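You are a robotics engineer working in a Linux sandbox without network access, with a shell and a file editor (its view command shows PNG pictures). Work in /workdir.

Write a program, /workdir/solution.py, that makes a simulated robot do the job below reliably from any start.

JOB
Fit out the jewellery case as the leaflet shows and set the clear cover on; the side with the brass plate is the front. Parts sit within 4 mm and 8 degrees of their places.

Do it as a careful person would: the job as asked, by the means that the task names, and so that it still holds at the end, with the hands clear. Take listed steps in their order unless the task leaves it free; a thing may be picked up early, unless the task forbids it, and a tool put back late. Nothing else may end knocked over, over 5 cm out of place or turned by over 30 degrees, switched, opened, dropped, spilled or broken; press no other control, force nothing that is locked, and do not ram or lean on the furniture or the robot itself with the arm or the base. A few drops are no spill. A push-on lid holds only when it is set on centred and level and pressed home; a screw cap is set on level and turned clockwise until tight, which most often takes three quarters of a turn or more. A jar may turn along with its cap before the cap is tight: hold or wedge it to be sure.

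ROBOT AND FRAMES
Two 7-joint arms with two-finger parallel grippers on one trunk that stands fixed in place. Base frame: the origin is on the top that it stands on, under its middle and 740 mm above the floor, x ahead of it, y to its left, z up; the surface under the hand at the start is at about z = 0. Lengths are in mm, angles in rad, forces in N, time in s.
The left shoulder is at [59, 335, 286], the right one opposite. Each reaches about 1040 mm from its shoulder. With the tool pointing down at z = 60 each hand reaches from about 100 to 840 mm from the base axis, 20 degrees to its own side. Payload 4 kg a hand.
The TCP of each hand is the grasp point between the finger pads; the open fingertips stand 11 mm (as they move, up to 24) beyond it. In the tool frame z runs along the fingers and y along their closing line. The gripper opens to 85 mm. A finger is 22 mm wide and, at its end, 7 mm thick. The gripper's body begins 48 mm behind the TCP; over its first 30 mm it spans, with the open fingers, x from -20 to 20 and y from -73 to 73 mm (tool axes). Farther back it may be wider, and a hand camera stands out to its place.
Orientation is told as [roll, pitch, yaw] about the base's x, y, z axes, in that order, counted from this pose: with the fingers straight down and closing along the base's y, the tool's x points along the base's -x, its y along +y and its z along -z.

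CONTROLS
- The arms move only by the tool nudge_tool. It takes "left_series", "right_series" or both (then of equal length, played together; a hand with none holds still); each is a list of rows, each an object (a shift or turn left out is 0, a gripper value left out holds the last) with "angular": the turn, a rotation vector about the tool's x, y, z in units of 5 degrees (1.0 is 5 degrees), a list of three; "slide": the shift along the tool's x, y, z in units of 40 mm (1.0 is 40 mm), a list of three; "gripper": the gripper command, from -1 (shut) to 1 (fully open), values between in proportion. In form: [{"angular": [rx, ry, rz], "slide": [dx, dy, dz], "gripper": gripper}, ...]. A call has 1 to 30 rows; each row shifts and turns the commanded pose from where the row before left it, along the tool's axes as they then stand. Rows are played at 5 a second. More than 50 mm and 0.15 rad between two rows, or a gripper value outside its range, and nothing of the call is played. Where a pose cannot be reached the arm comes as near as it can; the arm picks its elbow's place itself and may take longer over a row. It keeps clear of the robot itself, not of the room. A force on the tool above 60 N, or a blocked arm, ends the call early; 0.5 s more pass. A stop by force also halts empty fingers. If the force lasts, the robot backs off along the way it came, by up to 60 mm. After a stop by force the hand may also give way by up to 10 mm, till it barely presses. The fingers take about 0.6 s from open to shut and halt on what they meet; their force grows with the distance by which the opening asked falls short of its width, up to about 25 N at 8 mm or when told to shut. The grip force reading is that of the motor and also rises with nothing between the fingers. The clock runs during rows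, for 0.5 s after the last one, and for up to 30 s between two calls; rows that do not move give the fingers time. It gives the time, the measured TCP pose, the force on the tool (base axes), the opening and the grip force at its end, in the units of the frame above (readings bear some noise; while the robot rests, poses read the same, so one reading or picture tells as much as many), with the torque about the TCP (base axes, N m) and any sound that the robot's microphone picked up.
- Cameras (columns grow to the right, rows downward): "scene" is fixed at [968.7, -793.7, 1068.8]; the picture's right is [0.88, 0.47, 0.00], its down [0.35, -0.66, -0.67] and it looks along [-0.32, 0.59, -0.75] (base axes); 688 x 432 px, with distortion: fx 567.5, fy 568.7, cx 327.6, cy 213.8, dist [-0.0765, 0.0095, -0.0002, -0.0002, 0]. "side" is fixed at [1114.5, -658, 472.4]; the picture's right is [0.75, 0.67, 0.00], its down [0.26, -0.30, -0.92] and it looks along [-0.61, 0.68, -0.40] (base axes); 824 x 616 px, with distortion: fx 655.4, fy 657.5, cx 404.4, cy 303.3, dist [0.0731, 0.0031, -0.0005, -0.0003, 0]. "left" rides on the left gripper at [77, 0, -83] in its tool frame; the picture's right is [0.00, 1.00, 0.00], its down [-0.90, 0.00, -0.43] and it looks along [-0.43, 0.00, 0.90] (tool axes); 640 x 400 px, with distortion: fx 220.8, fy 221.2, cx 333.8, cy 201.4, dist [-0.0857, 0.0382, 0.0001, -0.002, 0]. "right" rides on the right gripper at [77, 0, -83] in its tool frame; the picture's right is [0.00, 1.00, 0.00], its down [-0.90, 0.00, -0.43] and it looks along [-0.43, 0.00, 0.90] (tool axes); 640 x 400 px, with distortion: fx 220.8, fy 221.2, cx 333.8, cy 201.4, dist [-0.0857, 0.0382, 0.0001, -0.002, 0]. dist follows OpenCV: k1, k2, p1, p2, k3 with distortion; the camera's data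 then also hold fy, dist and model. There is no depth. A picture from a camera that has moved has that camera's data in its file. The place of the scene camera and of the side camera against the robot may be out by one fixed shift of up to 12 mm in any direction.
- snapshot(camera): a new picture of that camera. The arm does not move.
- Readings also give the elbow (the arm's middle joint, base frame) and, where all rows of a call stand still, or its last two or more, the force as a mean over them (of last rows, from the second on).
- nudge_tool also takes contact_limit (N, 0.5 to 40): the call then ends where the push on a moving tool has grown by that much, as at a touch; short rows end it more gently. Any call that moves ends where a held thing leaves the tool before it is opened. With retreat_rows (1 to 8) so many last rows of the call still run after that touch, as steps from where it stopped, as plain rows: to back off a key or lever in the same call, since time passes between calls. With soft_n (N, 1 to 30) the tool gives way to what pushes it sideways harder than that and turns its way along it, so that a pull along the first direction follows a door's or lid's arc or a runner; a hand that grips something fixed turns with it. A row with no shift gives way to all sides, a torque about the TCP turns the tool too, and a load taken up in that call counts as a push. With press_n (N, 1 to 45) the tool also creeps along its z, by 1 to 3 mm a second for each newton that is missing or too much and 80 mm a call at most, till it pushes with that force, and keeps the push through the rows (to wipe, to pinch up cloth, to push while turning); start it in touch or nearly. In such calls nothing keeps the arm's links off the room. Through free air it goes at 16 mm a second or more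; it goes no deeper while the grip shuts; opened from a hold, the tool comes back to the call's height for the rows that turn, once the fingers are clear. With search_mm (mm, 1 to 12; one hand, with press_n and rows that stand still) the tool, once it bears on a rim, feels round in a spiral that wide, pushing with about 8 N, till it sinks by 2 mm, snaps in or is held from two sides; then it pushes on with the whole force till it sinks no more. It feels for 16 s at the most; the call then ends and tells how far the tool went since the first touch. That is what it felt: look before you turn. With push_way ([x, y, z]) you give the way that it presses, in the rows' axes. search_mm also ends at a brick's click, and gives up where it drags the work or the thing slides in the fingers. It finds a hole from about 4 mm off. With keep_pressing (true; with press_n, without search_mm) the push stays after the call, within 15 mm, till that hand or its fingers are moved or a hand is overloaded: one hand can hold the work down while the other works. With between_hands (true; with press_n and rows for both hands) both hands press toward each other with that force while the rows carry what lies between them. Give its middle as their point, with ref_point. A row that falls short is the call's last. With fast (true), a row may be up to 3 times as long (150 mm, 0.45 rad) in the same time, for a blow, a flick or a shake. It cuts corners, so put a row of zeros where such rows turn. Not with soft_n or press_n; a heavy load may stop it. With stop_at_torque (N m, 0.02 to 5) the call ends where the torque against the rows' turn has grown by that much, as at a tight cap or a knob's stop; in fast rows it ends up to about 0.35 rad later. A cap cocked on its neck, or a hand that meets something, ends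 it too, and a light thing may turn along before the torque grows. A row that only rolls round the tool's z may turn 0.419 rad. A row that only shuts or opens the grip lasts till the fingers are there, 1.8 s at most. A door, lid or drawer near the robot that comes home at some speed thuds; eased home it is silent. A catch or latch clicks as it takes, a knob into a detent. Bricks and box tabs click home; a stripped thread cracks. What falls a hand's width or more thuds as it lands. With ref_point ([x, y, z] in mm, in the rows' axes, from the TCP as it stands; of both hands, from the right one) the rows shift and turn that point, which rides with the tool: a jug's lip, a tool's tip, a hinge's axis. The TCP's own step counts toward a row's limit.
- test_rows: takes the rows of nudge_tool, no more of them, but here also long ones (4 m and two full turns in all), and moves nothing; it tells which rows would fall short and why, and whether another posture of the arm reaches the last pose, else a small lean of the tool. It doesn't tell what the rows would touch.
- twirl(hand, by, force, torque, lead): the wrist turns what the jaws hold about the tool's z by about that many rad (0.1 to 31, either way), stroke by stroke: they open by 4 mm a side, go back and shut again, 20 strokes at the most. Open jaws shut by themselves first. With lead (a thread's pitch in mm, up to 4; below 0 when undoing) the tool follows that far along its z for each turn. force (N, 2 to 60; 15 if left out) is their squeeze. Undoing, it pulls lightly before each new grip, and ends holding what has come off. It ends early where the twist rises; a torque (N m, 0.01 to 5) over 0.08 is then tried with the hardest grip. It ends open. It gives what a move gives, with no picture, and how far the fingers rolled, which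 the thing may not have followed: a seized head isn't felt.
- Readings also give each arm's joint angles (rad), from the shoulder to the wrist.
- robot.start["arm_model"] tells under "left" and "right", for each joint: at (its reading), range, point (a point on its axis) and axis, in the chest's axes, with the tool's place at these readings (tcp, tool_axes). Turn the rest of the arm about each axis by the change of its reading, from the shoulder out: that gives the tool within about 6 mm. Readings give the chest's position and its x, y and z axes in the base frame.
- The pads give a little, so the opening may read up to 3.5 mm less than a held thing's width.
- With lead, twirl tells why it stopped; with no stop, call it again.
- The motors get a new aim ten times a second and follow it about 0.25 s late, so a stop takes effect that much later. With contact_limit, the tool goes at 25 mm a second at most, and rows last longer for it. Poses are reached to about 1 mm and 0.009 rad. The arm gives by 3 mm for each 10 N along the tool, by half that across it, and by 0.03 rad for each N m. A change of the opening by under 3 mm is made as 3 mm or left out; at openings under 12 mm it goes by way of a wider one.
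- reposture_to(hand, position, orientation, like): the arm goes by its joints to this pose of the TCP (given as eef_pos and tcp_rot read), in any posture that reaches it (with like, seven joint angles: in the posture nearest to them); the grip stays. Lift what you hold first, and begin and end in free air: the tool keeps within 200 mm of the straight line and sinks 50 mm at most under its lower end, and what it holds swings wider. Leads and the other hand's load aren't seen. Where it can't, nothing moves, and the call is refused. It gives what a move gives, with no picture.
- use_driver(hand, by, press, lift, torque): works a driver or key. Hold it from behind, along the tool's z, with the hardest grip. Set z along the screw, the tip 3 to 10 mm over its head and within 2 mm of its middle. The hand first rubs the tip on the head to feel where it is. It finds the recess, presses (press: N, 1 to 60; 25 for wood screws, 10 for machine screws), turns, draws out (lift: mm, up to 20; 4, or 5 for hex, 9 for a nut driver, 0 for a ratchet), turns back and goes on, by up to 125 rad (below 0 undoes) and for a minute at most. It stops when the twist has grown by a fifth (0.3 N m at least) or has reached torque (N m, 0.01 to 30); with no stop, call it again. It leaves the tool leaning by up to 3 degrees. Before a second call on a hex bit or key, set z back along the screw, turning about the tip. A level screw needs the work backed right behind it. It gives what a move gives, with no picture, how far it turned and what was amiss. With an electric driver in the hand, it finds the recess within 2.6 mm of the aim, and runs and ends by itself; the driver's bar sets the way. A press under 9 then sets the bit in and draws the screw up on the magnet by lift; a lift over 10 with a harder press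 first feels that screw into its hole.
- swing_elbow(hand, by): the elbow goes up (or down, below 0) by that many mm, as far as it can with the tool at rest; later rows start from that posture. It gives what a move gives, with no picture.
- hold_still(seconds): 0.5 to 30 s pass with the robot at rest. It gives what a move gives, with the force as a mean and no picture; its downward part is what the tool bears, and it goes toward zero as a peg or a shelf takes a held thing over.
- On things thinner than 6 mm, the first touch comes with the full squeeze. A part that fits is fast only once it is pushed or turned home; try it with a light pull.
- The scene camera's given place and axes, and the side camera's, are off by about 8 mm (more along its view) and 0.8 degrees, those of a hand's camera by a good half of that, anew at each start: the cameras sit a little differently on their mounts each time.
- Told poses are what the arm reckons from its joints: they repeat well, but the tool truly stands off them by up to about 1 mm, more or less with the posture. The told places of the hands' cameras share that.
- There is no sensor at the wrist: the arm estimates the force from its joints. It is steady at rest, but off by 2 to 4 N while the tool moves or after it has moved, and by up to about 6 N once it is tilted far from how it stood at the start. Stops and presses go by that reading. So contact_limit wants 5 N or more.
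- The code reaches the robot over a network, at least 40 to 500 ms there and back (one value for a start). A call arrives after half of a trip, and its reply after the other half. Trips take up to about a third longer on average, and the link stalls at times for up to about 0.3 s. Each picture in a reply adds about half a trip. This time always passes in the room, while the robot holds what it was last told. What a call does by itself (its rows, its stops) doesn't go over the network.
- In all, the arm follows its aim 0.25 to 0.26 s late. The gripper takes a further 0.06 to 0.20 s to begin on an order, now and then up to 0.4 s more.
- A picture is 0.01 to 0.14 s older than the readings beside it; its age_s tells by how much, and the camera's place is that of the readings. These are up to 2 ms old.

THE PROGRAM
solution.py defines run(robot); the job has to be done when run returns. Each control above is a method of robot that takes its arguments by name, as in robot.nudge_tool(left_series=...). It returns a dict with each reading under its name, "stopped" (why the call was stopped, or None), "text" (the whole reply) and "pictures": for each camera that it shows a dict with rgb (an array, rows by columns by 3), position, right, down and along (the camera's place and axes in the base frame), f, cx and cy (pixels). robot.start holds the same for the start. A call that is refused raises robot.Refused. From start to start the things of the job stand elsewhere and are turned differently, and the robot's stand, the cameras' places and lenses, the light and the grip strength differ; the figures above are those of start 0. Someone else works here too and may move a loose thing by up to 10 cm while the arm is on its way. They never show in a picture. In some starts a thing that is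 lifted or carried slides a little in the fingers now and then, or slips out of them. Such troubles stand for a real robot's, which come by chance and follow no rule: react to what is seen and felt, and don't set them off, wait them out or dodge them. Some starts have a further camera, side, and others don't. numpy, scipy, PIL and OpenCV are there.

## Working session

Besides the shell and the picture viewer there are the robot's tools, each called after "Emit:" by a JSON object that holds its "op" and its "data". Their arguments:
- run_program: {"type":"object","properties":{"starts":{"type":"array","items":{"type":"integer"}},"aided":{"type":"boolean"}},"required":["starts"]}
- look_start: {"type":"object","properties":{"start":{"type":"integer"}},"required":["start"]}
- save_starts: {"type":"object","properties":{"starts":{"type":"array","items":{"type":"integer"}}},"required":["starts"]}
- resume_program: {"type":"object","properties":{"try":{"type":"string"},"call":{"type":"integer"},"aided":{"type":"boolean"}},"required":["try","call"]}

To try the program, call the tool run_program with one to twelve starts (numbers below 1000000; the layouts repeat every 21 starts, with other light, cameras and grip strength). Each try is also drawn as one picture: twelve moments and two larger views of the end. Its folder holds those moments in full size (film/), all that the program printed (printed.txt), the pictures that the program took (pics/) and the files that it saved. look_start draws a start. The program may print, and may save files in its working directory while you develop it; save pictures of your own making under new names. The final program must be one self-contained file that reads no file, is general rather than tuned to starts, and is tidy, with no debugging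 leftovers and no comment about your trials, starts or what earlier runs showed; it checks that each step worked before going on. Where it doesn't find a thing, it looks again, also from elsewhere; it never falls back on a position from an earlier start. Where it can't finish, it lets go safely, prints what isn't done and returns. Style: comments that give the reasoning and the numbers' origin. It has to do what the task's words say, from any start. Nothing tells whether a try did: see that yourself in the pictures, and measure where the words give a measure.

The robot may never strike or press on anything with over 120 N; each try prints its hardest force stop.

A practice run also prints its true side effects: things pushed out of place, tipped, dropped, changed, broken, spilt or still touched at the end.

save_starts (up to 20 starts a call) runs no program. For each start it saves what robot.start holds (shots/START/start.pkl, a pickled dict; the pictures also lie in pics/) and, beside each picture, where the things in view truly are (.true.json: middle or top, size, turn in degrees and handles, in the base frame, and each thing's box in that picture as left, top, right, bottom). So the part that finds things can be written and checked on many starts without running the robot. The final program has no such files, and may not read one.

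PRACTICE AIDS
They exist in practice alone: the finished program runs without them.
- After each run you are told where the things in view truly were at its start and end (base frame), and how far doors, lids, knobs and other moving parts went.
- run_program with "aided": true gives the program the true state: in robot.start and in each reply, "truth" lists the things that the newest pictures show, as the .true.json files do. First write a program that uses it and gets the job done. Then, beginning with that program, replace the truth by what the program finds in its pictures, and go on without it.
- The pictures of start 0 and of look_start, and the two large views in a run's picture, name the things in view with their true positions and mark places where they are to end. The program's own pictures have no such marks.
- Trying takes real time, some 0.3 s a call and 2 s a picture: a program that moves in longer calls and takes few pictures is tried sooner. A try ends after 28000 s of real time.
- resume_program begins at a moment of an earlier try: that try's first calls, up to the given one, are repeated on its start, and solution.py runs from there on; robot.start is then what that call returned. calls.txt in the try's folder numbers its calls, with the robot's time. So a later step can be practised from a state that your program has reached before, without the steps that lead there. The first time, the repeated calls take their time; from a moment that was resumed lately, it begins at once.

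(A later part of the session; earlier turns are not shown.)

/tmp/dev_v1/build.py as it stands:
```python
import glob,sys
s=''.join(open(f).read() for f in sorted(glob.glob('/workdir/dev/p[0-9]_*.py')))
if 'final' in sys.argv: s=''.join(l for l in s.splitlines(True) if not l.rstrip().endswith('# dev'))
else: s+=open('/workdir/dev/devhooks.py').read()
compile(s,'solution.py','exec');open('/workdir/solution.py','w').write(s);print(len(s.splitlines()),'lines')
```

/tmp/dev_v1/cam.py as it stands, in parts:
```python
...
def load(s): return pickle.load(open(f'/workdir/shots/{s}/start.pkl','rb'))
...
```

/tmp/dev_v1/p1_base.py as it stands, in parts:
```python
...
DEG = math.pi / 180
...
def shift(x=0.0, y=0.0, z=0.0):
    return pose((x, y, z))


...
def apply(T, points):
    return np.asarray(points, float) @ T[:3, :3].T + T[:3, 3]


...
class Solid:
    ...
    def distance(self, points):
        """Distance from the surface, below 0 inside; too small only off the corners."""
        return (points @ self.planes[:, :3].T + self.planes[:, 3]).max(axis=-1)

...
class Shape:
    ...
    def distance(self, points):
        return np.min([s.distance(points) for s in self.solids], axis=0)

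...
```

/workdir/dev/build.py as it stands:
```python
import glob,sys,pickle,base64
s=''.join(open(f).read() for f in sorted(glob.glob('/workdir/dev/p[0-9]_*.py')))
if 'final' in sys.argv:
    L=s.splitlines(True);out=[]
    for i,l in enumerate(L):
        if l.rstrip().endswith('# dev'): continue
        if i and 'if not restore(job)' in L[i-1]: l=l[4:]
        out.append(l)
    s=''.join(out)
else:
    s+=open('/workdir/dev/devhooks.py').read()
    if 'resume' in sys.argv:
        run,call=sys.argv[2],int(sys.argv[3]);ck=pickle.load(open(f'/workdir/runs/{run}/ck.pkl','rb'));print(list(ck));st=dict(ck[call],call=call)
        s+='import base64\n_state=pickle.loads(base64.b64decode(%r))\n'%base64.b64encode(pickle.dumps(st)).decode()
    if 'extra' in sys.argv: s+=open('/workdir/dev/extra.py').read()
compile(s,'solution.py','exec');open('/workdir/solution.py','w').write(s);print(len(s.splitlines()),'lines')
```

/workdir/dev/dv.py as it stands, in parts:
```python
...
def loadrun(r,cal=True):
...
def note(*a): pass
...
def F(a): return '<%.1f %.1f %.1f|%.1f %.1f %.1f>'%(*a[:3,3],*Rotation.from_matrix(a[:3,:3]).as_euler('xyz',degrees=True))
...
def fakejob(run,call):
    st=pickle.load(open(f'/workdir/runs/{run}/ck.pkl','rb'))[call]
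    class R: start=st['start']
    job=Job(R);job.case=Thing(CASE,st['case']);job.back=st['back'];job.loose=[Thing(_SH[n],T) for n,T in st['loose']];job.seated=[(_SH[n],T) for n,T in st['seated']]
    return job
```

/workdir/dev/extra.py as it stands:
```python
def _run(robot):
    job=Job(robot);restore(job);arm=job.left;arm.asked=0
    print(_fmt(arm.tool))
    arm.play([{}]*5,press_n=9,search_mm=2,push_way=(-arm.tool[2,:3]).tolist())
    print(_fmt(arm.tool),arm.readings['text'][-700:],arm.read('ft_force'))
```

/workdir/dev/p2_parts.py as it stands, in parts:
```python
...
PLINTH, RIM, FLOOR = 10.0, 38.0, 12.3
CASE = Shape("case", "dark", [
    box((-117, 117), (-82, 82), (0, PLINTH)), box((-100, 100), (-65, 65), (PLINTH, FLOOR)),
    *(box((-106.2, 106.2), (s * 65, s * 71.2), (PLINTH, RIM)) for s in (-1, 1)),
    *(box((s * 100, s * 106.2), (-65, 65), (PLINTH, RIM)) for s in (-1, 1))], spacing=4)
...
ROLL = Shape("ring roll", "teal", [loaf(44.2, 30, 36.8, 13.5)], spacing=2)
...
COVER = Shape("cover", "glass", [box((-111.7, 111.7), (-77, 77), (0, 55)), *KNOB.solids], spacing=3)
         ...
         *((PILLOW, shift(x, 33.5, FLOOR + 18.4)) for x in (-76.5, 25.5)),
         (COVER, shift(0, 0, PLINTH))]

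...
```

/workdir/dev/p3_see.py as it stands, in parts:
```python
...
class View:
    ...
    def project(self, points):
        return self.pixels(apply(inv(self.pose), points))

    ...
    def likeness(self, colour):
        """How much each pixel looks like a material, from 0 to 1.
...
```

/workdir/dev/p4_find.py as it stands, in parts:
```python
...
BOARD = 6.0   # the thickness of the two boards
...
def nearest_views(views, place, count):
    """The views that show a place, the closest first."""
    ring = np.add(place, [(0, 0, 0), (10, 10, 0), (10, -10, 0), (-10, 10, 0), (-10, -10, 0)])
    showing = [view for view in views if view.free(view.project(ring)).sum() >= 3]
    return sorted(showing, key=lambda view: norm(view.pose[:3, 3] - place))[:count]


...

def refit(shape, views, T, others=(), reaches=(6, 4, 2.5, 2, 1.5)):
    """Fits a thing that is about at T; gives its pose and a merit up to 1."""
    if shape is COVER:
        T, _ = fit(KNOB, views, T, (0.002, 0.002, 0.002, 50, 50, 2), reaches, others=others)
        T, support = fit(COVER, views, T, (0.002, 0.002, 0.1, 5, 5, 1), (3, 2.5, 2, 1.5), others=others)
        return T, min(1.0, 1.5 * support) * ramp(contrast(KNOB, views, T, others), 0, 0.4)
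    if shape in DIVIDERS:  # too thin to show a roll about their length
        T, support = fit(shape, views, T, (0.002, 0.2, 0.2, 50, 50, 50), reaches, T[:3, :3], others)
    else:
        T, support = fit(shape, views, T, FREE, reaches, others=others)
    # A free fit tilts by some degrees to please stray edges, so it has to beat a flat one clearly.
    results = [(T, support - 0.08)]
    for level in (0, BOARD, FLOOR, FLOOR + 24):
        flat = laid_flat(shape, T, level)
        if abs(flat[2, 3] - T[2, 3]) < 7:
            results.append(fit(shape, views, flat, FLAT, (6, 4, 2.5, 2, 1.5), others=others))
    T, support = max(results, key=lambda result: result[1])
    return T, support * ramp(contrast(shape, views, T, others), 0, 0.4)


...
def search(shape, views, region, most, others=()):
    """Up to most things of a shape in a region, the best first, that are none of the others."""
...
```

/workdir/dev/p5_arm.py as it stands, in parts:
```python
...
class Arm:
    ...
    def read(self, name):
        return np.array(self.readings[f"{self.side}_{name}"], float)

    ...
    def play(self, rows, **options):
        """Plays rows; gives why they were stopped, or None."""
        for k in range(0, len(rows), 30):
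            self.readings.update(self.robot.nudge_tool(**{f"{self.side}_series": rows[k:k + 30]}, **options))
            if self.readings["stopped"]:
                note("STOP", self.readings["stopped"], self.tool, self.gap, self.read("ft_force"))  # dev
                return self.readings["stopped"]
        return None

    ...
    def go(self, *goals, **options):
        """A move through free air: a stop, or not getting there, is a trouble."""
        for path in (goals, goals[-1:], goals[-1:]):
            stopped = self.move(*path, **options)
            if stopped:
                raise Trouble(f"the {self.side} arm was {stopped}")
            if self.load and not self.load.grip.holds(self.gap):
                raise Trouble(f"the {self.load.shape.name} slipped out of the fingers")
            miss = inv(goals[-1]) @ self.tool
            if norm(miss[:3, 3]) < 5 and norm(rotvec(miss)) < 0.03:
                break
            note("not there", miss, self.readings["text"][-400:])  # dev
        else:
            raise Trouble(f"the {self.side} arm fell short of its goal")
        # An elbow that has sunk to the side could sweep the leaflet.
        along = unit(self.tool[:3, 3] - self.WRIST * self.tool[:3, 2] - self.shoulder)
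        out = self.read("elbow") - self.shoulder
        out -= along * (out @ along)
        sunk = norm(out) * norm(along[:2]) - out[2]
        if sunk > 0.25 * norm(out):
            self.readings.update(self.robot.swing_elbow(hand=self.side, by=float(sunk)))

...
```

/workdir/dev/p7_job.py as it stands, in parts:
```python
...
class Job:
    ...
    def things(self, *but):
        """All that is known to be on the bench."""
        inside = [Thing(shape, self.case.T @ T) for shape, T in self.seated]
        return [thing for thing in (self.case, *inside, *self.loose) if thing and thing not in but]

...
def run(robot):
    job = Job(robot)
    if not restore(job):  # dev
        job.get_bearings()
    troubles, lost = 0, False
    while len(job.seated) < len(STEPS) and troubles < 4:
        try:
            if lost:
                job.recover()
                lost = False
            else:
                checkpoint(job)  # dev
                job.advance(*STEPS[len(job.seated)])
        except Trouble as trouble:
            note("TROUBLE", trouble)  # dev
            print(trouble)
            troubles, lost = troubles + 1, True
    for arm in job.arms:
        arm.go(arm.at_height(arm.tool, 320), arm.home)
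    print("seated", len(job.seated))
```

```bash
cd /workdir; ls runs/014_start2 | head -20; ls runs/014_start2/film; ls start0/pics; python3 -c "
import json
d=json.load(open('shots/2/pics/'+[f for f in __import__('os').listdir('shots/2/pics') if 'scene.true' in f][0]))
for t in (d if isinstance(d,list) else d.get('things',d)): print(t)
" | cut -c1-300 | head -20
```

```text
calls.txt
ck.pkl
data.pkl
film
film.png
log.txt
pics
printed.txt
s001.jpg
s002.jpg
s003.jpg
s004.jpg
s005.jpg
s006.jpg
s007.jpg
s008.jpg
s009.jpg
s010.jpg
s011.jpg
s012.jpg
00_0s.png
01_22s.png
02_40s.png
03_67s.png
04_111s.png
05_145s.png
06_177s.png
07_220s.png
08_295s.png
09_367s.png
10_435s.png
11_545s.png
000_left.json
000_left.png
000_right.json
000_right.png
000_scene.json
000_scene.png
000_side.json
000_side.png
{'name': 'jewellery case', 'centre': [530.0, 8.0, 19.0], 'size': [234.0, 164.0, 38.0], 'yaw': -179.0, 'tilt': 0, 'foot_top_z': [0.0, 38.0], 'box': [283, 197, 399, 285]}
{'name': 'long divider', 'centre': [344.0, 251.0, 18.0], 'size': [205.0, 4.0, 24.0], 'yaw': 89.0, 'tilt': 0, 'foot_top_z': [6.0, 30.0], 'box': [436, 267, 480, 360]}
{'name': 'short divider', 'centre': [492.0, 163.0, 18.0], 'size': [135.0, 4.0, 24.0], 'yaw': 179.0, 'tilt': 0, 'foot_top_z': [6.0, 30.0], 'box': [347, 283, 408, 304]}
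{'name': 'short divider', 'centre': [493.0, 213.0, 18.0], 'size': [135.0, 4.0, 24.0], 'yaw': 179.0, 'tilt': 0, 'foot_top_z': [6.0, 30.0], 'box': [355, 303, 416, 325]}
{'name': 'short divider', 'centre': [494.0, 263.0, 18.0], 'size': [135.0, 4.0, 24.0], 'yaw': 179.0, 'tilt': 0, 'foot_top_z': [6.0, 30.0], 'box': [362, 326, 425, 348]}
{'name': 'ring roll', 'centre': [515.0, -391.0, 25.0], 'size': [45.0, 30.0, 37.0], 'yaw': -163.0, 'tilt': 0, 'foot_top_z': [6.0, 43.0], 'box': [292, 104, 311, 124]}
{'name': 'ring roll', 'centre': [607.0, -348.0, 23.0], 'size': [45.0, 30.0, 37.0], 'yaw': -160.0, 'tilt': 13, 'foot_top_z': [-1.0, 47.0], 'box': [262, 121, 284, 143]}
{'name': 'ring roll', 'centre': [560.0, -254.0, 25.0], 'size': [45.0, 30.0, 37.0], 'yaw': 90.0, 'tilt': 0, 'foot_top_z': [6.0, 43.0], 'box': [291, 142, 307, 165]}
{'name': 'ring roll', 'centre': [541.0, -170.0, 25.0], 'size': [45.0, 30.0, 37.0], 'yaw': -119.0, 'tilt': 0, 'foot_top_z': [6.0, 43.0], 'box': [307, 166, 322, 189]}
{'name': 'watch pillow', 'centre': [533.0, 319.0, 25.0], 'size': [45.0, 60.0, 37.0], 'yaw': 38.0, 'tilt': 0, 'foot_top_z': [6.0, 43.0], 'box': [366, 350, 405, 388]}
{'name': 'watch pillow', 'centre': [451.0, 334.0, 25.0], 'size': [45.0, 60.0, 37.0], 'yaw': 89.0, 'tilt': 0, 'foot_top_z': [6.0, 43.0], 'box': [407, 348, 446, 380]}
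{'name': 'ring cone', 'centre': [495.0, -285.0, 30.0], 'size': [45.0, 60.0, 47.0], 'yaw': 180.0, 'tilt': 0, 'foot_top_z': [6.0, 53.0], 'box': [309, 131, 330, 154]}
{'name': 'case cover', 'centre': [382.0, -285.0, 47.0], 'size': [224.0, 154.0, 82.0], 'yaw': 90.0, 'tilt': 0, 'foot_top_z': [6.0, 88.0], 'box': [321, 88, 403, 173]}
{'name': 'divider rack', 'centre': [449.0, 249.0, 8.0], 'size': [250.0, 300.0, 15.0], 'yaw': 89.0, 'tilt': 0, 'foot_top_z': [0.0, 15.0], 'box': [327, 262, 500, 406]}
{'name': 'cover board', 'centre': [450.0, -285.0, 3.0], 'size': [250.0, 300.0, 6.0], 'yaw': 90.0, 'tilt': 0, 'foot_top_z': [0.0, 6.0], 'box': [271, 100, 404, 190]}
{'name': 'case leaflet', 'centre': [177.0, 18.0, 133.0], 'size': [420.0, 193.0, 265.0], 'yaw': 92.0, 'tilt': 0, 'foot_top_z': [0.0, 265.0], 'box': [406, 94, 600, 296]}
```

```bash
cd /workdir; ls runs/014_start2/pics | tail -5; ls runs/014_start2/*.jpg | tail -4; python3 - <<'E'
import cv2,pickle,numpy as np
d=pickle.load(open('runs/014_start2/data.pkl','rb'))['pics']
a=[cv2.resize((255*(p['rgb']/255)**.7).astype(np.uint8)[:,:,::-1],None,fx=2,fy=2,interpolation=cv2.INTER_CUBIC)[:600] for p in d[-2:]]
cv2.imwrite('v/a.png',np.vstack(a))
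print([t for t in d[-1]['truth'] if 'cover' in t['name'] or 'case' in t['name']])
E
```

```text
357_right.png
364_right.json
364_right.png
366_right.json
366_right.png
runs/014_start2/s083.jpg
runs/014_start2/s084.jpg
runs/014_start2/s085.jpg
runs/014_start2/s086.jpg
[{'name': 'jewellery case', 'centre': [530.0, 0.0, 19.0], 'size': [234.0, 164.0, 38.0], 'yaw': -180.0, 'tilt': 0, 'foot_top_z': [0.0, 38.0]}, {'name': 'case cover', 'centre': [530.0, 0.0, 53.0], 'size': [224.0, 154.0, 82.0], 'yaw': 180.0, 'tilt': 0, 'foot_top_z': [12.0, 94.0]}, {'name': 'cover board', 'centre': [450.0, -285.0, 3.0], 'size': [250.0, 300.0, 6.0], 'yaw': 90.0, 'tilt': 0, 'foot_top_z': [0.0, 6.0]}, {'name': 'case leaflet', 'centre': [177.0, 18.0, 133.0], 'size': [420.0, 193.0, 265.0], 'yaw': 92.0, 'tilt': 0, 'foot_top_z': [0.0, 265.0]}]
```

View /workdir/v/a.png

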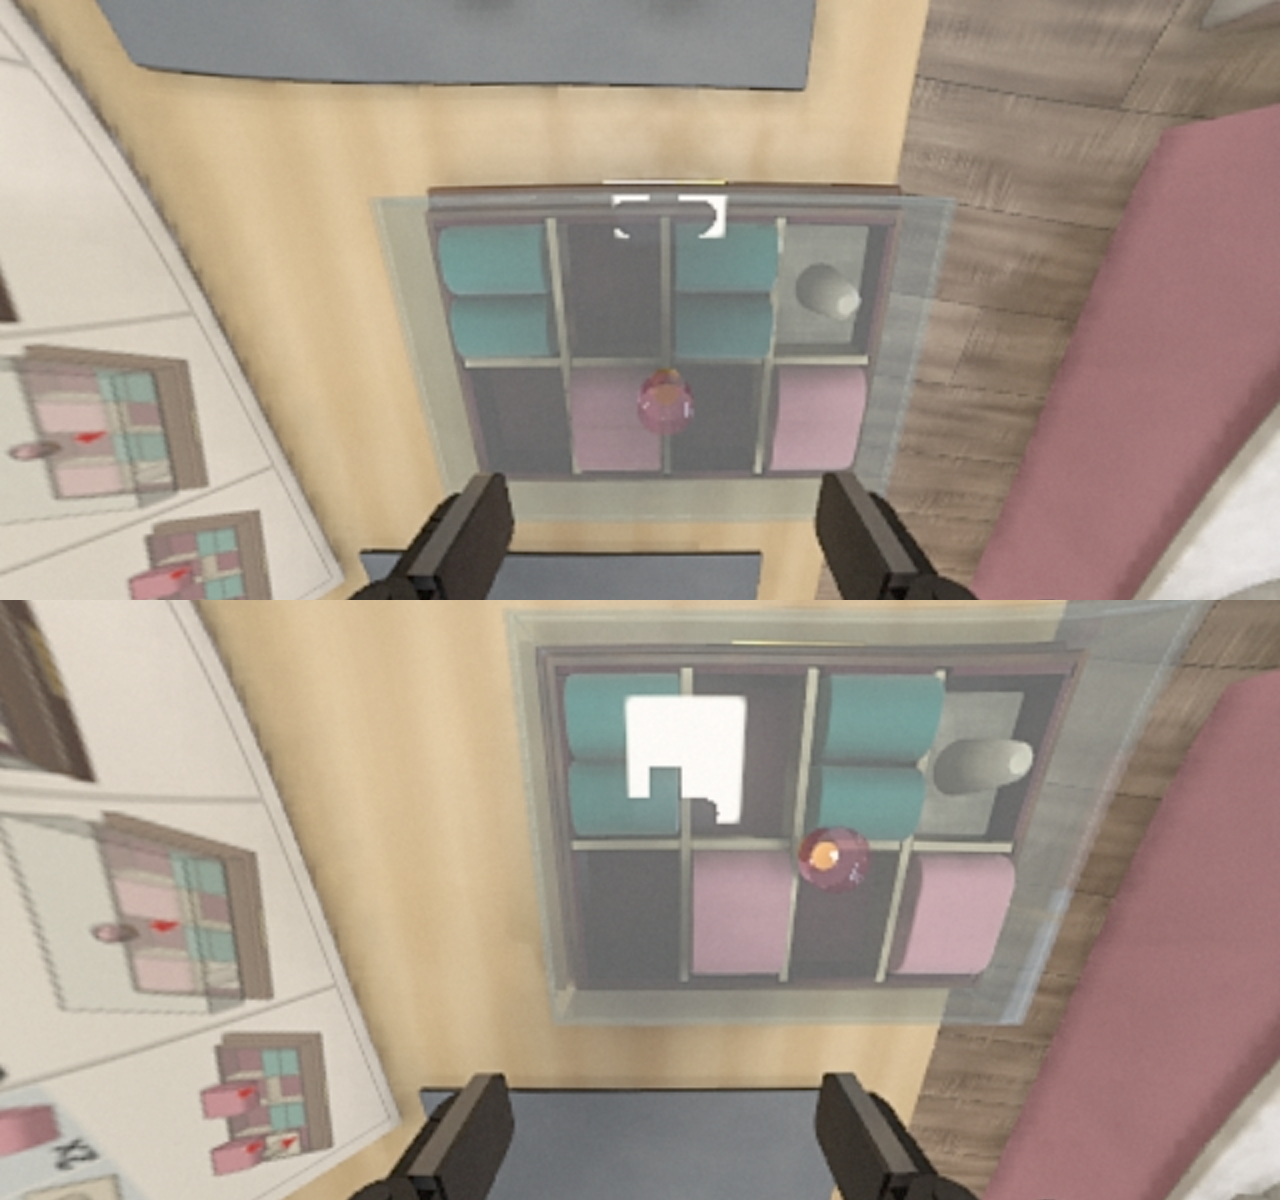

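```bash
cd /workdir; grep -A2 -E "^(149|154|181|126) " runs/014_start2/log.txt | grep "pic s"; cat dev/dv.py; cat dev/mont.py
```

```text
126 483s     pic s027 view 44
126 483s     pic s028 view 45
126 483s     pic s029 view 44
126 483s     pic s030 view 45
149 586s     pic s031 view 54
149 586s     pic s032 view 55
154 599s     pic s033 view 56
181 683s     pic s042 view 65
# dev helpers: load collected data as Views, draw overlays
import pickle,glob,os,sys,time
exec(''.join(open(f).read() for f in sorted(glob.glob('/workdir/dev/p[0-9]_*.py'))))
from mont import mont
np.set_printoptions(suppress=True,linewidth=200,precision=2)
RUNS=sorted(os.path.dirname(f).split('/')[-1] for f in glob.glob('/workdir/runs/009*/data.pkl'))
def tpose(t,dz=0): return shift(*t['centre'])@shift(z=dz)@turn(z=t['yaw']*DEG)
def loadrun(r,cal=True):
    d=pickle.load(open(f'/workdir/runs/{r}/data.pkl','rb'));eyes={'left':Eye(),'right':Eye()};V=[]
    for p in d['pics']:
        v=View(p,eyes[p['hand']],p['tool'],p['gap']);v.tag=p['tag'];v.hand=p['hand'];V.append(v)
    for p in d['pics']:
        if cal and 'fix' in p and abs(p['fix']-np.eye(4)).max()>0: eyes[p['hand']].fix=p['fix'];eyes[p['hand']].doubt=1.5
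    f=f'/workdir/runs/{r}/cal.pkl'
    if cal and os.path.exists(f):
        c=pickle.load(open(f,'rb'))
        for h in eyes: eyes[h].fix=c[h];eyes[h].doubt=1.5
    return V,eyes,d['truth']
def draw(v,items,z=2,crop=None,gam=.8,mask=False,reach=2):
    im=(255*(v.rgb/255)**gam)[:,:,::-1].astype(np.uint8)
    if mask:
        g=np.stack(np.meshgrid(np.arange(640.),np.arange(400.)),-1);im[~v.free(g),1]+=50
    x0=y0=0
    if crop:
        sh,T=items[0];q=v.project(apply(T,(sh.low+sh.high)/2));x0=int(np.clip(q[0]-crop[0]/2,0,640-crop[0]));y0=int(np.clip(q[1]-crop[1]/2,0,400-crop[1]));im=im[y0:y0+crop[1],x0:x0+crop[0]]
    im=cv2.resize(im,None,fx=z,fy=z,interpolation=cv2.INTER_CUBIC)
    for sh,T in items:
        P,n,off,st=find_edges(v,sh,T,reach);q=v.project(apply(T,sh.points[P]))
        for a,o,s in zip(q,off,st):
            a=((a-[x0,y0]+.5)*z).astype(int);cv2.circle(im,tuple(a.tolist()),1 if z>2 else 0,(0,255,0) if s>5 and abs(o)<1 else (0,0,255),-1)
    return im

def note(*a): pass
def show(*a): pass
def P(x,y,z,a,b,c): return pose((x,y,z),Rotation.from_euler('xyz',(a,b,c),degrees=True).as_matrix())
def F(a): return '<%.1f %.1f %.1f|%.1f %.1f %.1f>'%(*a[:3,3],*Rotation.from_matrix(a[:3,:3]).as_euler('xyz',degrees=True))
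def true(*a): return ''
_SH={s.name:s for s,_ in STEPS}
def fakejob(run,call):
    st=pickle.load(open(f'/workdir/runs/{run}/ck.pkl','rb'))[call]
    class R: start=st['start']
    job=Job(R);job.case=Thing(CASE,st['case']);job.back=st['back'];job.loose=[Thing(_SH[n],T) for n,T in st['loose']];job.seated=[(_SH[n],T) for n,T in st['seated']]
    return job
import sys,cv2,numpy as np
def mont(ims,cols,out,w=None,labels=None):
    h0=max(i.shape[0] for i in ims); w0=max(i.shape[1] for i in ims)
    if w: h0=int(h0*w/w0); 
    rows=(len(ims)+cols-1)//cols
    W=w or w0
    M=np.zeros((rows*h0,cols*W,3),np.uint8)
    for k,i in enumerate(ims):
        if i.ndim==2: i=cv2.cvtColor(i,cv2.COLOR_GRAY2BGR)
        if w: 
            s=min(W/i.shape[1],h0/i.shape[0]); i=cv2.resize(i,None,fx=s,fy=s,interpolation=cv2.INTER_AREA if s<1 else cv2.INTER_CUBIC)[:h0,:W]
        i=i.copy()
        if labels: cv2.putText(i,str(labels[k]),(4,16),0,0.55,(0,255,255),2)
        M[k//cols*h0:k//cols*h0+i.shape[0],k%cols*W:k%cols*W+i.shape[1]]=i
    cv2.imwrite(out,M)
if __name__=='__main__':
    out,cols,w=sys.argv[1],int(sys.argv[2]),int(sys.argv[3])
    mont([cv2.imread(f) for f in sys.argv[4:]],cols,out,w or None,[f.split('/')[-1][:-4] for f in sys.argv[4:]])
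```

```bash
cd /workdir; r=runs/014_start2; python3 dev/mont.py v/a.png 2 800 $r/s031.jpg $r/s032.jpg $r/s042.jpg $r/s028.jpg
```

```text
(no output)
```

View /workdir/v/a.png

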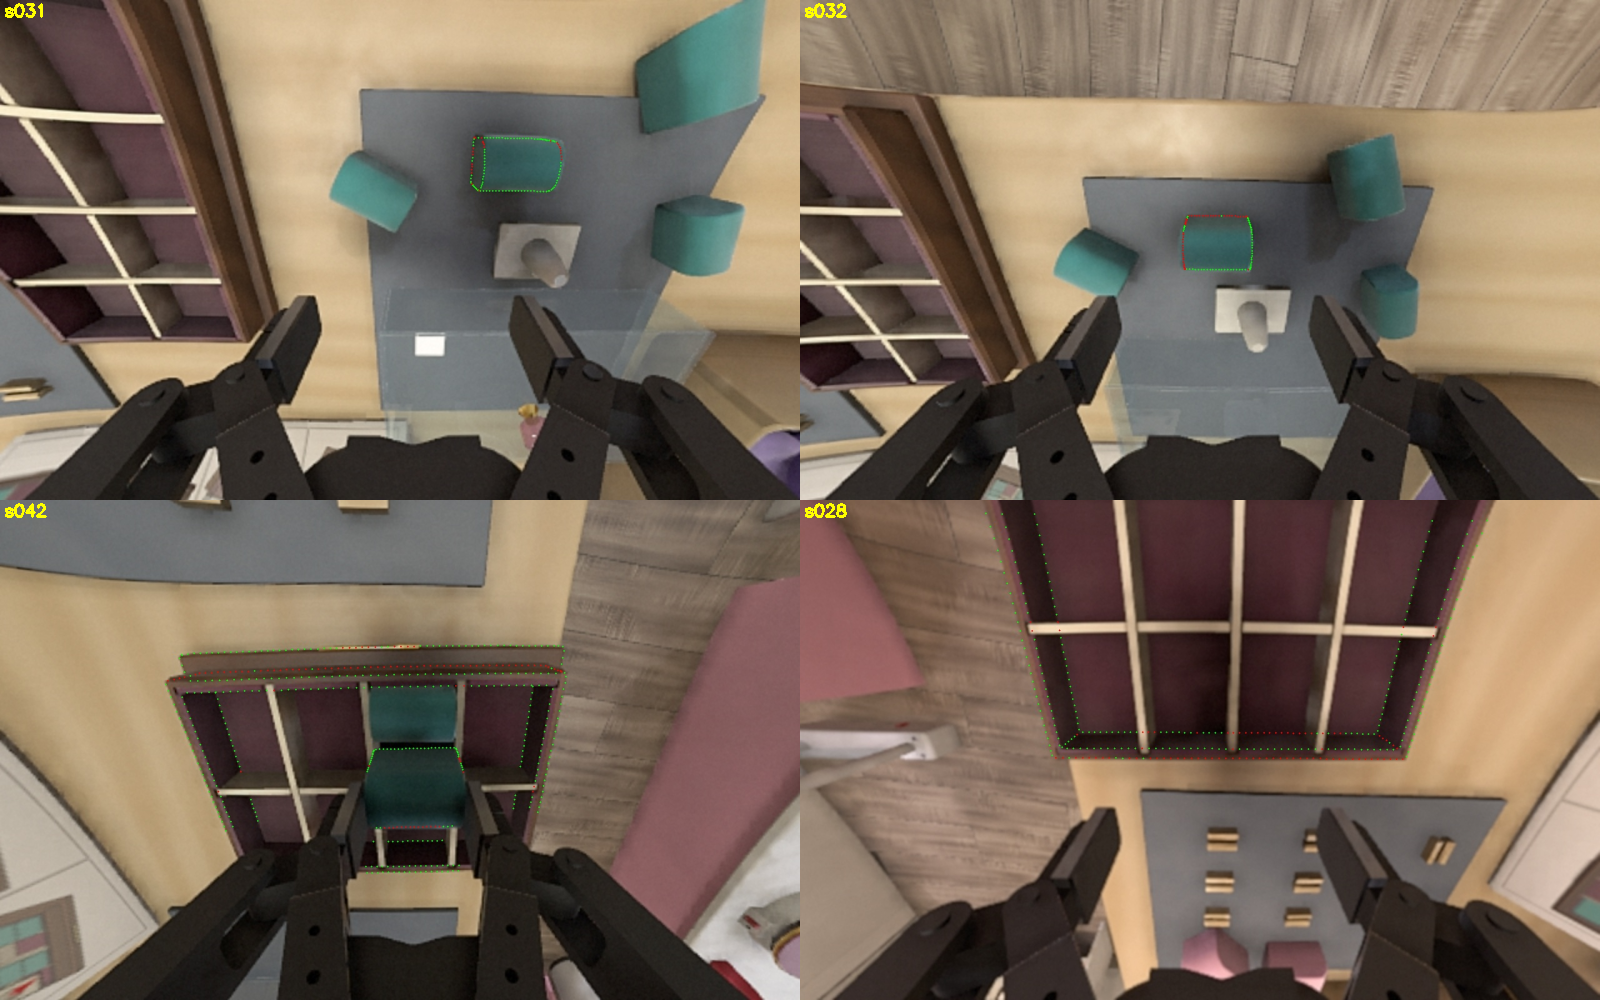

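```bash
cd /workdir; python3 - <<'E'
import re
p='dev/p4_find.py';s=open(p).read()
s=s.replace('''def refit(shape, views''','''def ground(views, place, others):
    """The levels that a thing over a place can lie on, by what is seen round it."""
    if any(other.shape is CASE and other.distance(np.array([*place[:2], 5])) < 0 for other in others):
        return [FLOOR, FLOOR + 24, RIM]
    angles = np.arange(24) * 15 * DEG
    ring = np.stack([place[0] + 40 * np.cos(angles), place[1] + 40 * np.sin(angles), 0 * angles + BOARD], axis=1)
    board, table = (sum(view.read(view.likeness(colour), view.project(ring)).sum() for view in views)
                    for colour in ("board", "wood"))
    return [0] * int(board < 1.5 * table + 2) + [BOARD] * int(board > 0.15 * table)


def refit(shape, views''')
s=s.replace("for level in (0, BOARD, FLOOR, FLOOR + 24):","for level in ground(views, apply(T, shape.middle), others):")
s=s.replace("if abs(flat[2, 3] - T[2, 3]) < 7:","if abs(flat[2, 3] - T[2, 3]) < 10:")
open(p,'w').write(s)
p='dev/p2_parts.py';s=open(p).read()
s=s.replace("(COVER, shift(0, 0, PLINTH))","(COVER, shift(0, 0, FLOOR))")
open(p,'w').write(s)
p='dev/p7_job.py';s=open(p).read()
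s=s.replace("troubles < 4","troubles < 6")
open(p,'w').write(s)
p='dev/p5_arm.py';s=open(p).read()
s=s.replace('note("not there", miss, self.readings["text"][-400:])','note("not there", miss)')
s=s.replace('note("STOP", self.readings["stopped"], self.tool','note("STOP", self.readings["stopped"].split(";")[0], self.tool')
open(p,'w').write(s)
E
cat > dev/t21.py <<'E'
from dv import *
V,eyes,tr=loadrun('014_start2');job=fakejob('014_start2',144)
th=[t for t in job.loose if t.shape is ROLL][1]
print(ground(V[54:56],th.middle,job.things(th)))
T,m=refit(ROLL,V[54:56],th.T,job.things(th),(12, 8, 6, 4, 2.5, 2, 1.5));print(F(T),m)
for t in job.loose: print(t.shape.name,ground(nearest_views(V[46:54],t.middle,3),t.middle,job.things(t)))
E
cd dev; python3 t21.py; cat t16.py
```

```text
[6.0]
<560.9 -254.5 24.4|-0.0 0.0 89.8> 0.689795918367347
ring roll [0, 6.0]
ring roll [6.0]
ring roll [0, 6.0]
ring roll [6.0]
ring cone [6.0]
watch pillow [6.0]
watch pillow [6.0]
cover [6.0]
# finder test against truth on survey runs
exec(open('/workdir/dev/dv.py').read())
NAMES={'long divider':LONG,'short divider':SHORT,'ring roll':ROLL,'watch pillow':PILLOW,'ring cone':CONE,'case cover':COVER}
for r in (sys.argv[1:] or RUNS):
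    V,eyes,truth=loadrun(r);V=V[:8];t0=time.time()
    back=leaflet_edge(V);bench=(back,800,-560,700)
    c=[t for t in truth if t['name']=='jewellery case'][0];things=[Thing(CASE,tpose(c,-19))]
    for n,sh in NAMES.items():
        tt=[t for t in truth if t['name']==n];f=search(sh,V,bench,sum(s is sh for s,_ in STEPS),things);things+=f
        out=[]
        for th in f:
            t=min(tt,key=lambda t:norm(th.middle-t['centre']));d=th.middle-t['centre']
            dy=(heading(th.T[:,0])/DEG-t['yaw']+90)%180-90
            out.append('(%.0f %.0f %.0f|%.0f %.0f/%d)'%(*d,dy,lean(th.T)/DEG,t['tilt']))
        print(r[4:],n[:12],len(f),'/',len(tt),*out)
    print('  t',round(time.time()-t0))
```

```bash
cd /workdir; python3 dev/build.py; cat > dev/brief.sh <<'E'
#!/bin/bash
# short digest of a run's log
python3 - "$@" <<'P'
import sys,re
for r in sys.argv[1:]:
    print('#####',r);L=open(f'/workdir/runs/{r}/log.txt').read().splitlines()
    for l in L:
        m=re.search(r'ERR\((\S+) (\S+) (\S+)\|(\S+) tilt (\d+)/(\d+)',l);bad=False
        if m:
            e=[float(x) for x in m.groups()];bad=max(map(abs,e[:3]))>(3 if ' found ' in l else 2) or abs(e[3])>3 or abs(e[4]-e[5])>4
        s=re.search(r'short by (\S+)',l)
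        if bad or re.search('TROUBLE|Traceback|Error|again|searched|left the|spots|not there',l) or (s and float(s[1])>3.5) or ('STOP' in l and 'as was asked' not in l): print(l[:210])
    print(L[-1])
P
E
chmod +x dev/brief.sh
```

```text
1302 lines
```

Emit:
{"op": "run_program", "data": {"starts": [26,28,33,40,22,30], "aided": true}}

```text
start 26: the program ran to its end; ended at 550 s after 319 calls; force stops 0; side effects: none; picture: runs/015_start26/film.png
truly, at the start (base frame, mm): jewellery case middle [556.0, 192.0, 19.0], turned 96.0 degrees; long divider middle [445.0, 465.0, 18.0], turned 90.0 degrees; short divider middle [595.0, 380.0, 18.0], turned 180.0 degrees; short divider middle [595.0, 430.0, 18.0], turned 180.0 degrees; short divider middle [595.0, 480.0, 18.0], turned 180.0 degrees; ring roll middle [634.0, -195.0, 25.0], turned 126.0 degrees; ring roll middle [708.0, -200.0, 23.0], turned 37.0 degrees; ring roll middle [668.0, -31.0, 25.0], turned -175.0 degrees; ring roll middle [596.0, -22.0, 25.0], turned 4.0 degrees; watch pillow middle [677.0, 553.0, 25.0], turned -46.0 degrees; watch pillow middle [529.0, 554.0, 25.0], turned -43.0 degrees; ring cone middle [595.0, -85.0, 30.0], turned 180.0 degrees; case cover middle [482.0, -85.0, 47.0], turned 90.0 degrees; case leaflet middle [280.0, 228.0, 133.0], turned 91.0 degrees; divider rack middle [550.0, 465.0, 8.0], turned 90.0 degrees; cover board middle [550.0, -85.0, 3.0], turned 90.0 degrees
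truly, at the end (base frame, mm): jewellery case middle [557.0, 192.0, 19.0], turned 95.0 degrees; long divider middle [557.0, 192.0, 24.0], turned -85.0 degrees; short divider middle [557.0, 192.0, 24.0], turned -175.0 degrees; short divider middle [562.0, 141.0, 24.0], turned -175.0 degrees; short divider middle [552.0, 243.0, 24.0], turned -175.0 degrees; ring roll middle [578.0, 169.0, 31.0], turned 95.0 degrees; ring roll middle [567.0, 270.0, 31.0], turned 95.0 degrees; ring roll middle [609.0, 171.0, 31.0], turned -85.0 degrees; ring roll middle [599.0, 272.0, 31.0], turned 95.0 degrees; watch pillow middle [676.0, 556.0, 25.0], turned -46.0 degrees; watch pillow middle [522.0, 216.0, 31.0], turned -85.0 degrees; ring cone middle [598.0, 119.0, 36.0], turned -85.0 degrees; case cover middle [557.0, 192.0, 53.0], turned 95.0 degrees; blue jeans middle [369.0, 714.0, 40.0], its own corners (two of the hem, then the upper outer ends) [[500.0, 738.0, 45.0], [394.0, 814.0, 29.0], [290.0, 814.0, 6.0], [343.0, 716.0, 10.0]], the middle of its top edge [285.0, 729.0, 5.0], 22% lying open; orders basket middle [365.0, 715.0, 43.0], turned 180.0 degrees; purple t-shirt middle [375.0, -344.0, 40.0], its own corners (two of the hem, then the upper outer ends) [[379.0, -264.0, 6.0], [398.0, -339.0, 5.0], [277.0, -360.0, 5.0], [448.0, -284.0, 7.0]], the middle of its top edge [323.0, -434.0, 5.0], 17% lying open
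the watch pillow is not where it was
seated 12

start 28: the program ran to its end; ended at 637 s after 369 calls; force stops 0; side effects: none; picture: runs/015_start28/film.png
truly, at the start (base frame, mm): jewellery case middle [583.0, 185.0, 19.0], turned -89.0 degrees; long divider middle [445.0, 465.0, 18.0], turned 90.0 degrees; short divider middle [595.0, 380.0, 18.0], turned 180.0 degrees; short divider middle [595.0, 430.0, 18.0], turned 180.0 degrees; short divider middle [595.0, 480.0, 18.0], turned 180.0 degrees; ring roll middle [606.0, -180.0, 25.0], turned 6.0 degrees; ring roll middle [743.0, -189.0, 15.0], turned -99.0 degrees; ring roll middle [593.0, 8.0, 25.0], turned 87.0 degrees; ring roll middle [675.0, -35.0, 25.0], turned 106.0 degrees; watch pillow middle [683.0, 562.0, 25.0], turned 100.0 degrees; watch pillow middle [550.0, 550.0, 25.0], turned 90.0 degrees; ring cone middle [595.0, -85.0, 30.0], turned 180.0 degrees; case cover middle [482.0, -85.0, 47.0], turned 90.0 degrees; divider rack middle [550.0, 465.0, 8.0], turned 90.0 degrees; purple t-shirt middle [375.0, -344.0, 40.0], its own corners (two of the hem, then the upper outer ends) [[379.0, -264.0, 6.0], [398.0, -339.0, 5.0], [277.0, -360.0, 5.0], [448.0, -284.0, 7.0]], the middle of its top edge [323.0, -434.0, 5.0], 17% lying open; returns basket middle [365.0, -335.0, 43.0], turned 180.0 degrees
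truly, at the end (base frame, mm): jewellery case middle [583.0, 185.0, 19.0], turned -89.0 degrees; long divider middle [584.0, 185.0, 24.0], turned -89.0 degrees; short divider middle [584.0, 185.0, 24.0], turned -179.0 degrees; short divider middle [583.0, 236.0, 24.0], turned -179.0 degrees; short divider middle [585.0, 134.0, 24.0], turned -179.0 degrees; ring roll middle [535.0, 108.0, 31.0], turned -89.0 degrees; ring roll middle [568.0, 109.0, 31.0], turned -90.0 degrees; ring roll middle [534.0, 210.0, 31.0], turned 91.0 degrees; ring roll middle [565.0, 209.0, 31.0], turned 91.0 degrees; watch pillow middle [619.0, 159.0, 31.0], turned 91.0 degrees; watch pillow middle [616.0, 261.0, 31.0], turned 90.0 degrees; ring cone middle [550.0, 261.0, 36.0], turned -90.0 degrees; case cover middle [584.0, 185.0, 53.0], turned 91.0 degrees; blue jeans middle [369.0, 714.0, 40.0], its own corners (two of the hem, then the upper outer ends) [[500.0, 738.0, 45.0], [394.0, 814.0, 29.0], [290.0, 814.0, 6.0], [343.0, 716.0, 10.0]], the middle of its top edge [285.0, 729.0, 5.0], 22% lying open; purple t-shirt middle [375.0, -344.0, 40.0], its own corners (two of the hem, then the upper outer ends) [[379.0, -264.0, 6.0], [398.0, -339.0, 5.0], [277.0, -360.0, 5.0], [448.0, -284.0, 7.0]], the middle of its top edge [323.0, -434.0, 5.0], 17% lying open; orders basket middle [365.0, 715.0, 43.0], turned 180.0 degrees
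the fingers did not close on the ring roll
the ring roll does not sit in its place
seated 12

start 33: the program ran to its end; ended at 726 s after 361 calls; force stops 0; side effects: case roll3 is still touched; picture: runs/015_start33/film.png
truly, at the start (base frame, mm): jewellery case middle [533.0, 205.0, 19.0], turned 13.0 degrees; long divider middle [443.0, 456.0, 18.0], turned 90.0 degrees; short divider middle [593.0, 371.0, 18.0], turned 180.0 degrees; short divider middle [593.0, 421.0, 18.0], turned 180.0 degrees; short divider middle [593.0, 471.0, 18.0], turned 180.0 degrees; ring roll middle [660.0, -178.0, 25.0], turned 90.0 degrees; ring roll middle [660.0, -116.0, 25.0], turned 180.0 degrees; ring roll middle [599.0, 15.0, 25.0], turned 132.0 degrees; ring roll middle [742.0, 13.0, 15.0], turned -90.0 degrees; watch pillow middle [693.0, 548.0, 25.0], turned -156.0 degrees; watch pillow middle [561.0, 553.0, 25.0], turned -124.0 degrees; ring cone middle [595.0, -85.0, 30.0], turned 180.0 degrees; case cover middle [482.0, -85.0, 47.0], turned 90.0 degrees; cover board middle [550.0, -85.0, 3.0], turned 90.0 degrees; case leaflet middle [272.0, 217.0, 133.0], turned 91.0 degrees; purple t-shirt middle [375.0, -344.0, 40.0], its own corners (two of the hem, then the upper outer ends) [[379.0, -264.0, 6.0], [398.0, -339.0, 5.0], [277.0, -360.0, 5.0], [448.0, -284.0, 7.0]], the middle of its top edge [323.0, -434.0, 5.0], 17% lying open
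truly, at the end (base frame, mm): jewellery case middle [533.0, 205.0, 19.0], turned 13.0 degrees; long divider middle [533.0, 205.0, 24.0], turned 13.0 degrees; short divider middle [534.0, 205.0, 24.0], turned 103.0 degrees; short divider middle [484.0, 194.0, 24.0], turned 103.0 degrees; short divider middle [583.0, 217.0, 24.0], turned 103.0 degrees; ring roll middle [513.0, 181.0, 31.0], turned -167.0 degrees; ring roll middle [618.0, 176.0, 31.0], turned -167.0 degrees; ring roll middle [519.0, 151.0, 31.0], turned -167.0 degrees; ring roll middle [397.0, 541.0, 290.0], turned -90.0 degrees; watch pillow middle [693.0, 545.0, 25.0], turned -157.0 degrees; watch pillow middle [561.0, 550.0, 25.0], turned -124.0 degrees; ring cone middle [595.0, -85.0, 30.0], turned 180.0 degrees; case cover middle [482.0, -85.0, 47.0], turned 90.0 degrees; blue jeans middle [369.0, 714.0, 40.0], its own corners (two of the hem, then the upper outer ends) [[500.0, 738.0, 45.0], [394.0, 814.0, 29.0], [290.0, 814.0, 6.0], [343.0, 716.0, 10.0]], the middle of its top edge [285.0, 729.0, 5.0], 22% lying open; purple t-shirt middle [375.0, -344.0, 40.0], its own corners (two of the hem, then the upper outer ends) [[379.0, -264.0, 6.0], [398.0, -339.0, 5.0], [277.0, -360.0, 5.0], [448.0, -284.0, 7.0]], the middle of its top edge [323.0, -434.0, 5.0], 17% lying open; orders basket middle [365.0, 715.0, 43.0], turned 180.0 degrees
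there is no way to take the long divider to its place
the right arm was stopped in row 13 (right hand): the held thing left the tool; the commanded pose is now the measured one
the left arm was stopped in row 25 (left hand): the arm was blocked (upper arm on something outside); the commanded pose is now the measured one
the left arm fell short of its goal
the left arm fell short of its goal
the left arm was stopped in row 25 (left hand): the arm was blocked (upper arm on something outside); the commanded pose is now the measured one
seated 7

start 40: the program ran to its end; ended at 469 s after 300 calls; force stops 0; side effects: none; picture: runs/015_start40/film.png
truly, at the start (base frame, mm): jewellery case middle [496.0, -9.0, 19.0], turned 85.0 degrees; long divider middle [445.0, 265.0, 18.0], turned 90.0 degrees; short divider middle [595.0, 180.0, 18.0], turned 180.0 degrees; short divider middle [595.0, 230.0, 18.0], turned 180.0 degrees; short divider middle [595.0, 280.0, 18.0], turned 180.0 degrees; ring roll middle [642.0, -394.0, 25.0], turned -167.0 degrees; ring roll middle [665.0, -302.0, 25.0], turned 98.0 degrees; ring roll middle [688.0, -237.0, 25.0], turned -53.0 degrees; ring roll middle [660.0, -148.0, 23.0], turned 46.0 degrees; watch pillow middle [650.0, 350.0, 25.0], turned 90.0 degrees; watch pillow middle [550.0, 350.0, 25.0], turned 90.0 degrees; ring cone middle [595.0, -285.0, 30.0], turned 180.0 degrees; case cover middle [482.0, -285.0, 47.0], turned 90.0 degrees; cover board middle [550.0, -285.0, 3.0], turned 90.0 degrees; divider rack middle [550.0, 265.0, 8.0], turned 90.0 degrees; case leaflet middle [272.0, -45.0, 133.0], turned 87.0 degrees
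truly, at the end (base frame, mm): jewellery case middle [496.0, -9.0, 19.0], turned 85.0 degrees; long divider middle [496.0, -9.0, 24.0], turned 85.0 degrees; short divider middle [501.0, 42.0, 24.0], turned 175.0 degrees; short divider middle [492.0, -59.0, 24.0], turned 175.0 degrees; short divider middle [496.0, -9.0, 24.0], turned 175.0 degrees; ring roll middle [552.0, 63.0, 31.0], turned -95.0 degrees; ring roll middle [543.0, -38.0, 31.0], turned 85.0 degrees; ring roll middle [513.0, -35.0, 31.0], turned -95.0 degrees; ring roll middle [521.0, 65.0, 31.0], turned 85.0 degrees; watch pillow middle [466.0, 21.0, 31.0], turned 85.0 degrees; watch pillow middle [457.0, -81.0, 31.0], turned 85.0 degrees; ring cone middle [523.0, -87.0, 36.0], turned -96.0 degrees; case cover middle [495.0, -9.0, 53.0], turned 85.0 degrees; purple t-shirt middle [375.0, -544.0, 40.0], its own corners (two of the hem, then the upper outer ends) [[379.0, -464.0, 6.0], [398.0, -539.0, 5.0], [277.0, -560.0, 5.0], [448.0, -484.0, 7.0]], the middle of its top edge [323.0, -634.0, 5.0], 17% lying open; blue jeans middle [369.0, 514.0, 40.0], its own corners (two of the hem, then the upper outer ends) [[500.0, 538.0, 45.0], [394.0, 614.0, 29.0], [290.0, 614.0, 6.0], [343.0, 516.0, 10.0]], the middle of its top edge [285.0, 529.0, 5.0], 22% lying open; returns basket middle [365.0, -535.0, 43.0], turned 180.0 degrees
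seated 12

start 22: the program ran to its end; ended at 495 s after 247 calls; force stops 0; side effects: none; picture: runs/015_start22/film.png
truly, at the start (base frame, mm): jewellery case middle [593.0, 181.0, 19.0], turned -14.0 degrees; long divider middle [445.0, 465.0, 18.0], turned 90.0 degrees; short divider middle [595.0, 380.0, 18.0], turned 180.0 degrees; short divider middle [595.0, 430.0, 18.0], turned 180.0 degrees; short divider middle [595.0, 480.0, 18.0], turned 180.0 degrees; ring roll middle [660.0, -178.0, 25.0], turned 90.0 degrees; ring roll middle [660.0, -116.0, 25.0], turned 180.0 degrees; ring roll middle [660.0, -54.0, 25.0], turned 90.0 degrees; ring roll middle [660.0, 8.0, 25.0], turned 180.0 degrees; watch pillow middle [711.0, 578.0, 23.0], turned -20.0 degrees; watch pillow middle [639.0, 535.0, 25.0], turned 2.0 degrees; ring cone middle [595.0, -85.0, 30.0], turned 180.0 degrees; case cover middle [482.0, -85.0, 47.0], turned 90.0 degrees; cover board middle [550.0, -85.0, 3.0], turned 90.0 degrees; divider rack middle [550.0, 465.0, 8.0], turned 90.0 degrees; case leaflet middle [275.0, 225.0, 133.0], turned 92.0 degrees
truly, at the end (base frame, mm): jewellery case middle [593.0, 180.0, 19.0], turned -14.0 degrees; long divider middle [593.0, 181.0, 24.0], turned -14.0 degrees; short divider middle [593.0, 180.0, 24.0], turned 76.0 degrees; short divider middle [543.0, 193.0, 24.0], turned 76.0 degrees; short divider middle [590.0, 494.0, 14.0], turned 180.0 degrees; ring roll middle [660.0, -178.0, 25.0], turned 90.0 degrees; ring roll middle [660.0, -116.0, 25.0], turned 180.0 degrees; ring roll middle [660.0, -54.0, 25.0], turned 90.0 degrees; ring roll middle [660.0, 8.0, 25.0], turned 180.0 degrees; watch pillow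 middle [711.0, 577.0, 23.0], turned -20.0 degrees; watch pillow middle [639.0, 535.0, 25.0], turned 0.0 degrees; ring cone middle [595.0, -85.0, 30.0], turned 180.0 degrees; case cover middle [482.0, -85.0, 47.0], turned 90.0 degrees; blue jeans middle [369.0, 714.0, 40.0], its own corners (two of the hem, then the upper outer ends) [[500.0, 738.0, 45.0], [394.0, 814.0, 29.0], [290.0, 814.0, 6.0], [343.0, 716.0, 10.0]], the middle of its top edge [285.0, 729.0, 5.0], 22% lying open; purple t-shirt middle [375.0, -344.0, 40.0], its own corners (two of the hem, then the upper outer ends) [[379.0, -264.0, 6.0], [398.0, -339.0, 5.0], [277.0, -360.0, 5.0], [448.0, -284.0, 7.0]], the middle of its top edge [323.0, -434.0, 5.0], 17% lying open; orders basket middle [365.0, 715.0, 43.0], turned 180.0 degrees
the short divider did not go in
the left arm was stopped in row 5 (left hand): the held thing left the tool; the commanded pose is now the measured one
the short divider is not where it was
the short divider is not where it was
the short divider is not where it was
the short divider is not where it was
seated 3

start 30: the program ran to its end; ended at 615 s after 320 calls; force stops 0; side effects: none; picture: runs/015_start30/film.png
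truly, at the start (base frame, mm): jewellery case middle [560.0, 208.0, 19.0], turned 178.0 degrees; long divider middle [445.0, 465.0, 18.0], turned 90.0 degrees; short divider middle [595.0, 380.0, 18.0], turned -180.0 degrees; short divider middle [595.0, 430.0, 18.0], turned -180.0 degrees; short divider middle [595.0, 480.0, 18.0], turned -180.0 degrees; ring roll middle [652.0, -183.0, 25.0], turned -163.0 degrees; ring roll middle [660.0, -116.0, 25.0], turned 180.0 degrees; ring roll middle [695.0, 18.0, 25.0], turned -178.0 degrees; ring roll middle [603.0, 26.0, 25.0], turned -36.0 degrees; watch pillow middle [642.0, 570.0, 25.0], turned 142.0 degrees; watch pillow middle [520.0, 547.0, 25.0], turned -107.0 degrees; ring cone middle [595.0, -85.0, 30.0], turned 180.0 degrees; case cover middle [482.0, -85.0, 47.0], turned 90.0 degrees; divider rack middle [550.0, 465.0, 8.0], turned 90.0 degrees; cover board middle [550.0, -85.0, 3.0], turned 90.0 degrees; case leaflet middle [273.0, 216.0, 133.0], turned 93.0 degrees
truly, at the end (base frame, mm): jewellery case middle [548.0, 213.0, 19.0], turned 178.0 degrees; long divider middle [548.0, 213.0, 24.0], turned -2.0 degrees; short divider middle [548.0, 213.0, 24.0], turned 88.0 degrees; short divider middle [598.0, 211.0, 24.0], turned 88.0 degrees; short divider middle [497.0, 215.0, 24.0], turned 88.0 degrees; ring roll middle [471.0, 234.0, 31.0], turned -2.0 degrees; ring roll middle [474.0, 266.0, 31.0], turned 178.0 degrees; ring roll middle [574.0, 231.0, 31.0], turned 178.0 degrees; ring roll middle [575.0, 262.0, 31.0], turned 178.0 degrees; watch pillow middle [621.0, 176.0, 31.0], turned -2.0 degrees; watch pillow middle [522.0, 180.0, 31.0], turned 178.0 degrees; ring cone middle [626.0, 244.0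, 36.0], turned 178.0 degrees; case cover middle [548.0, 213.0, 53.0], turned 178.0 degrees; blue jeans middle [369.0, 715.0, 40.0], its own corners (two of the hem, then the upper outer ends) [[500.0, 738.0, 45.0], [394.0, 814.0, 29.0], [290.0, 814.0, 6.0], [343.0, 716.0, 10.0]], the middle of its top edge [285.0, 729.0, 5.0], 22% lying open; purple t-shirt middle [375.0, -344.0, 40.0], its own corners (two of the hem, then the upper outer ends) [[379.0, -264.0, 6.0], [398.0, -339.0, 5.0], [277.0, -360.0, 5.0], [448.0, -283.0, 7.0]], the middle of its top edge [323.0, -434.0, 5.0], 17% lying open; orders basket middle [365.0, 715.0, 43.0], turned -180.0 degrees
the ring roll does not sit in its place
seated 12
```

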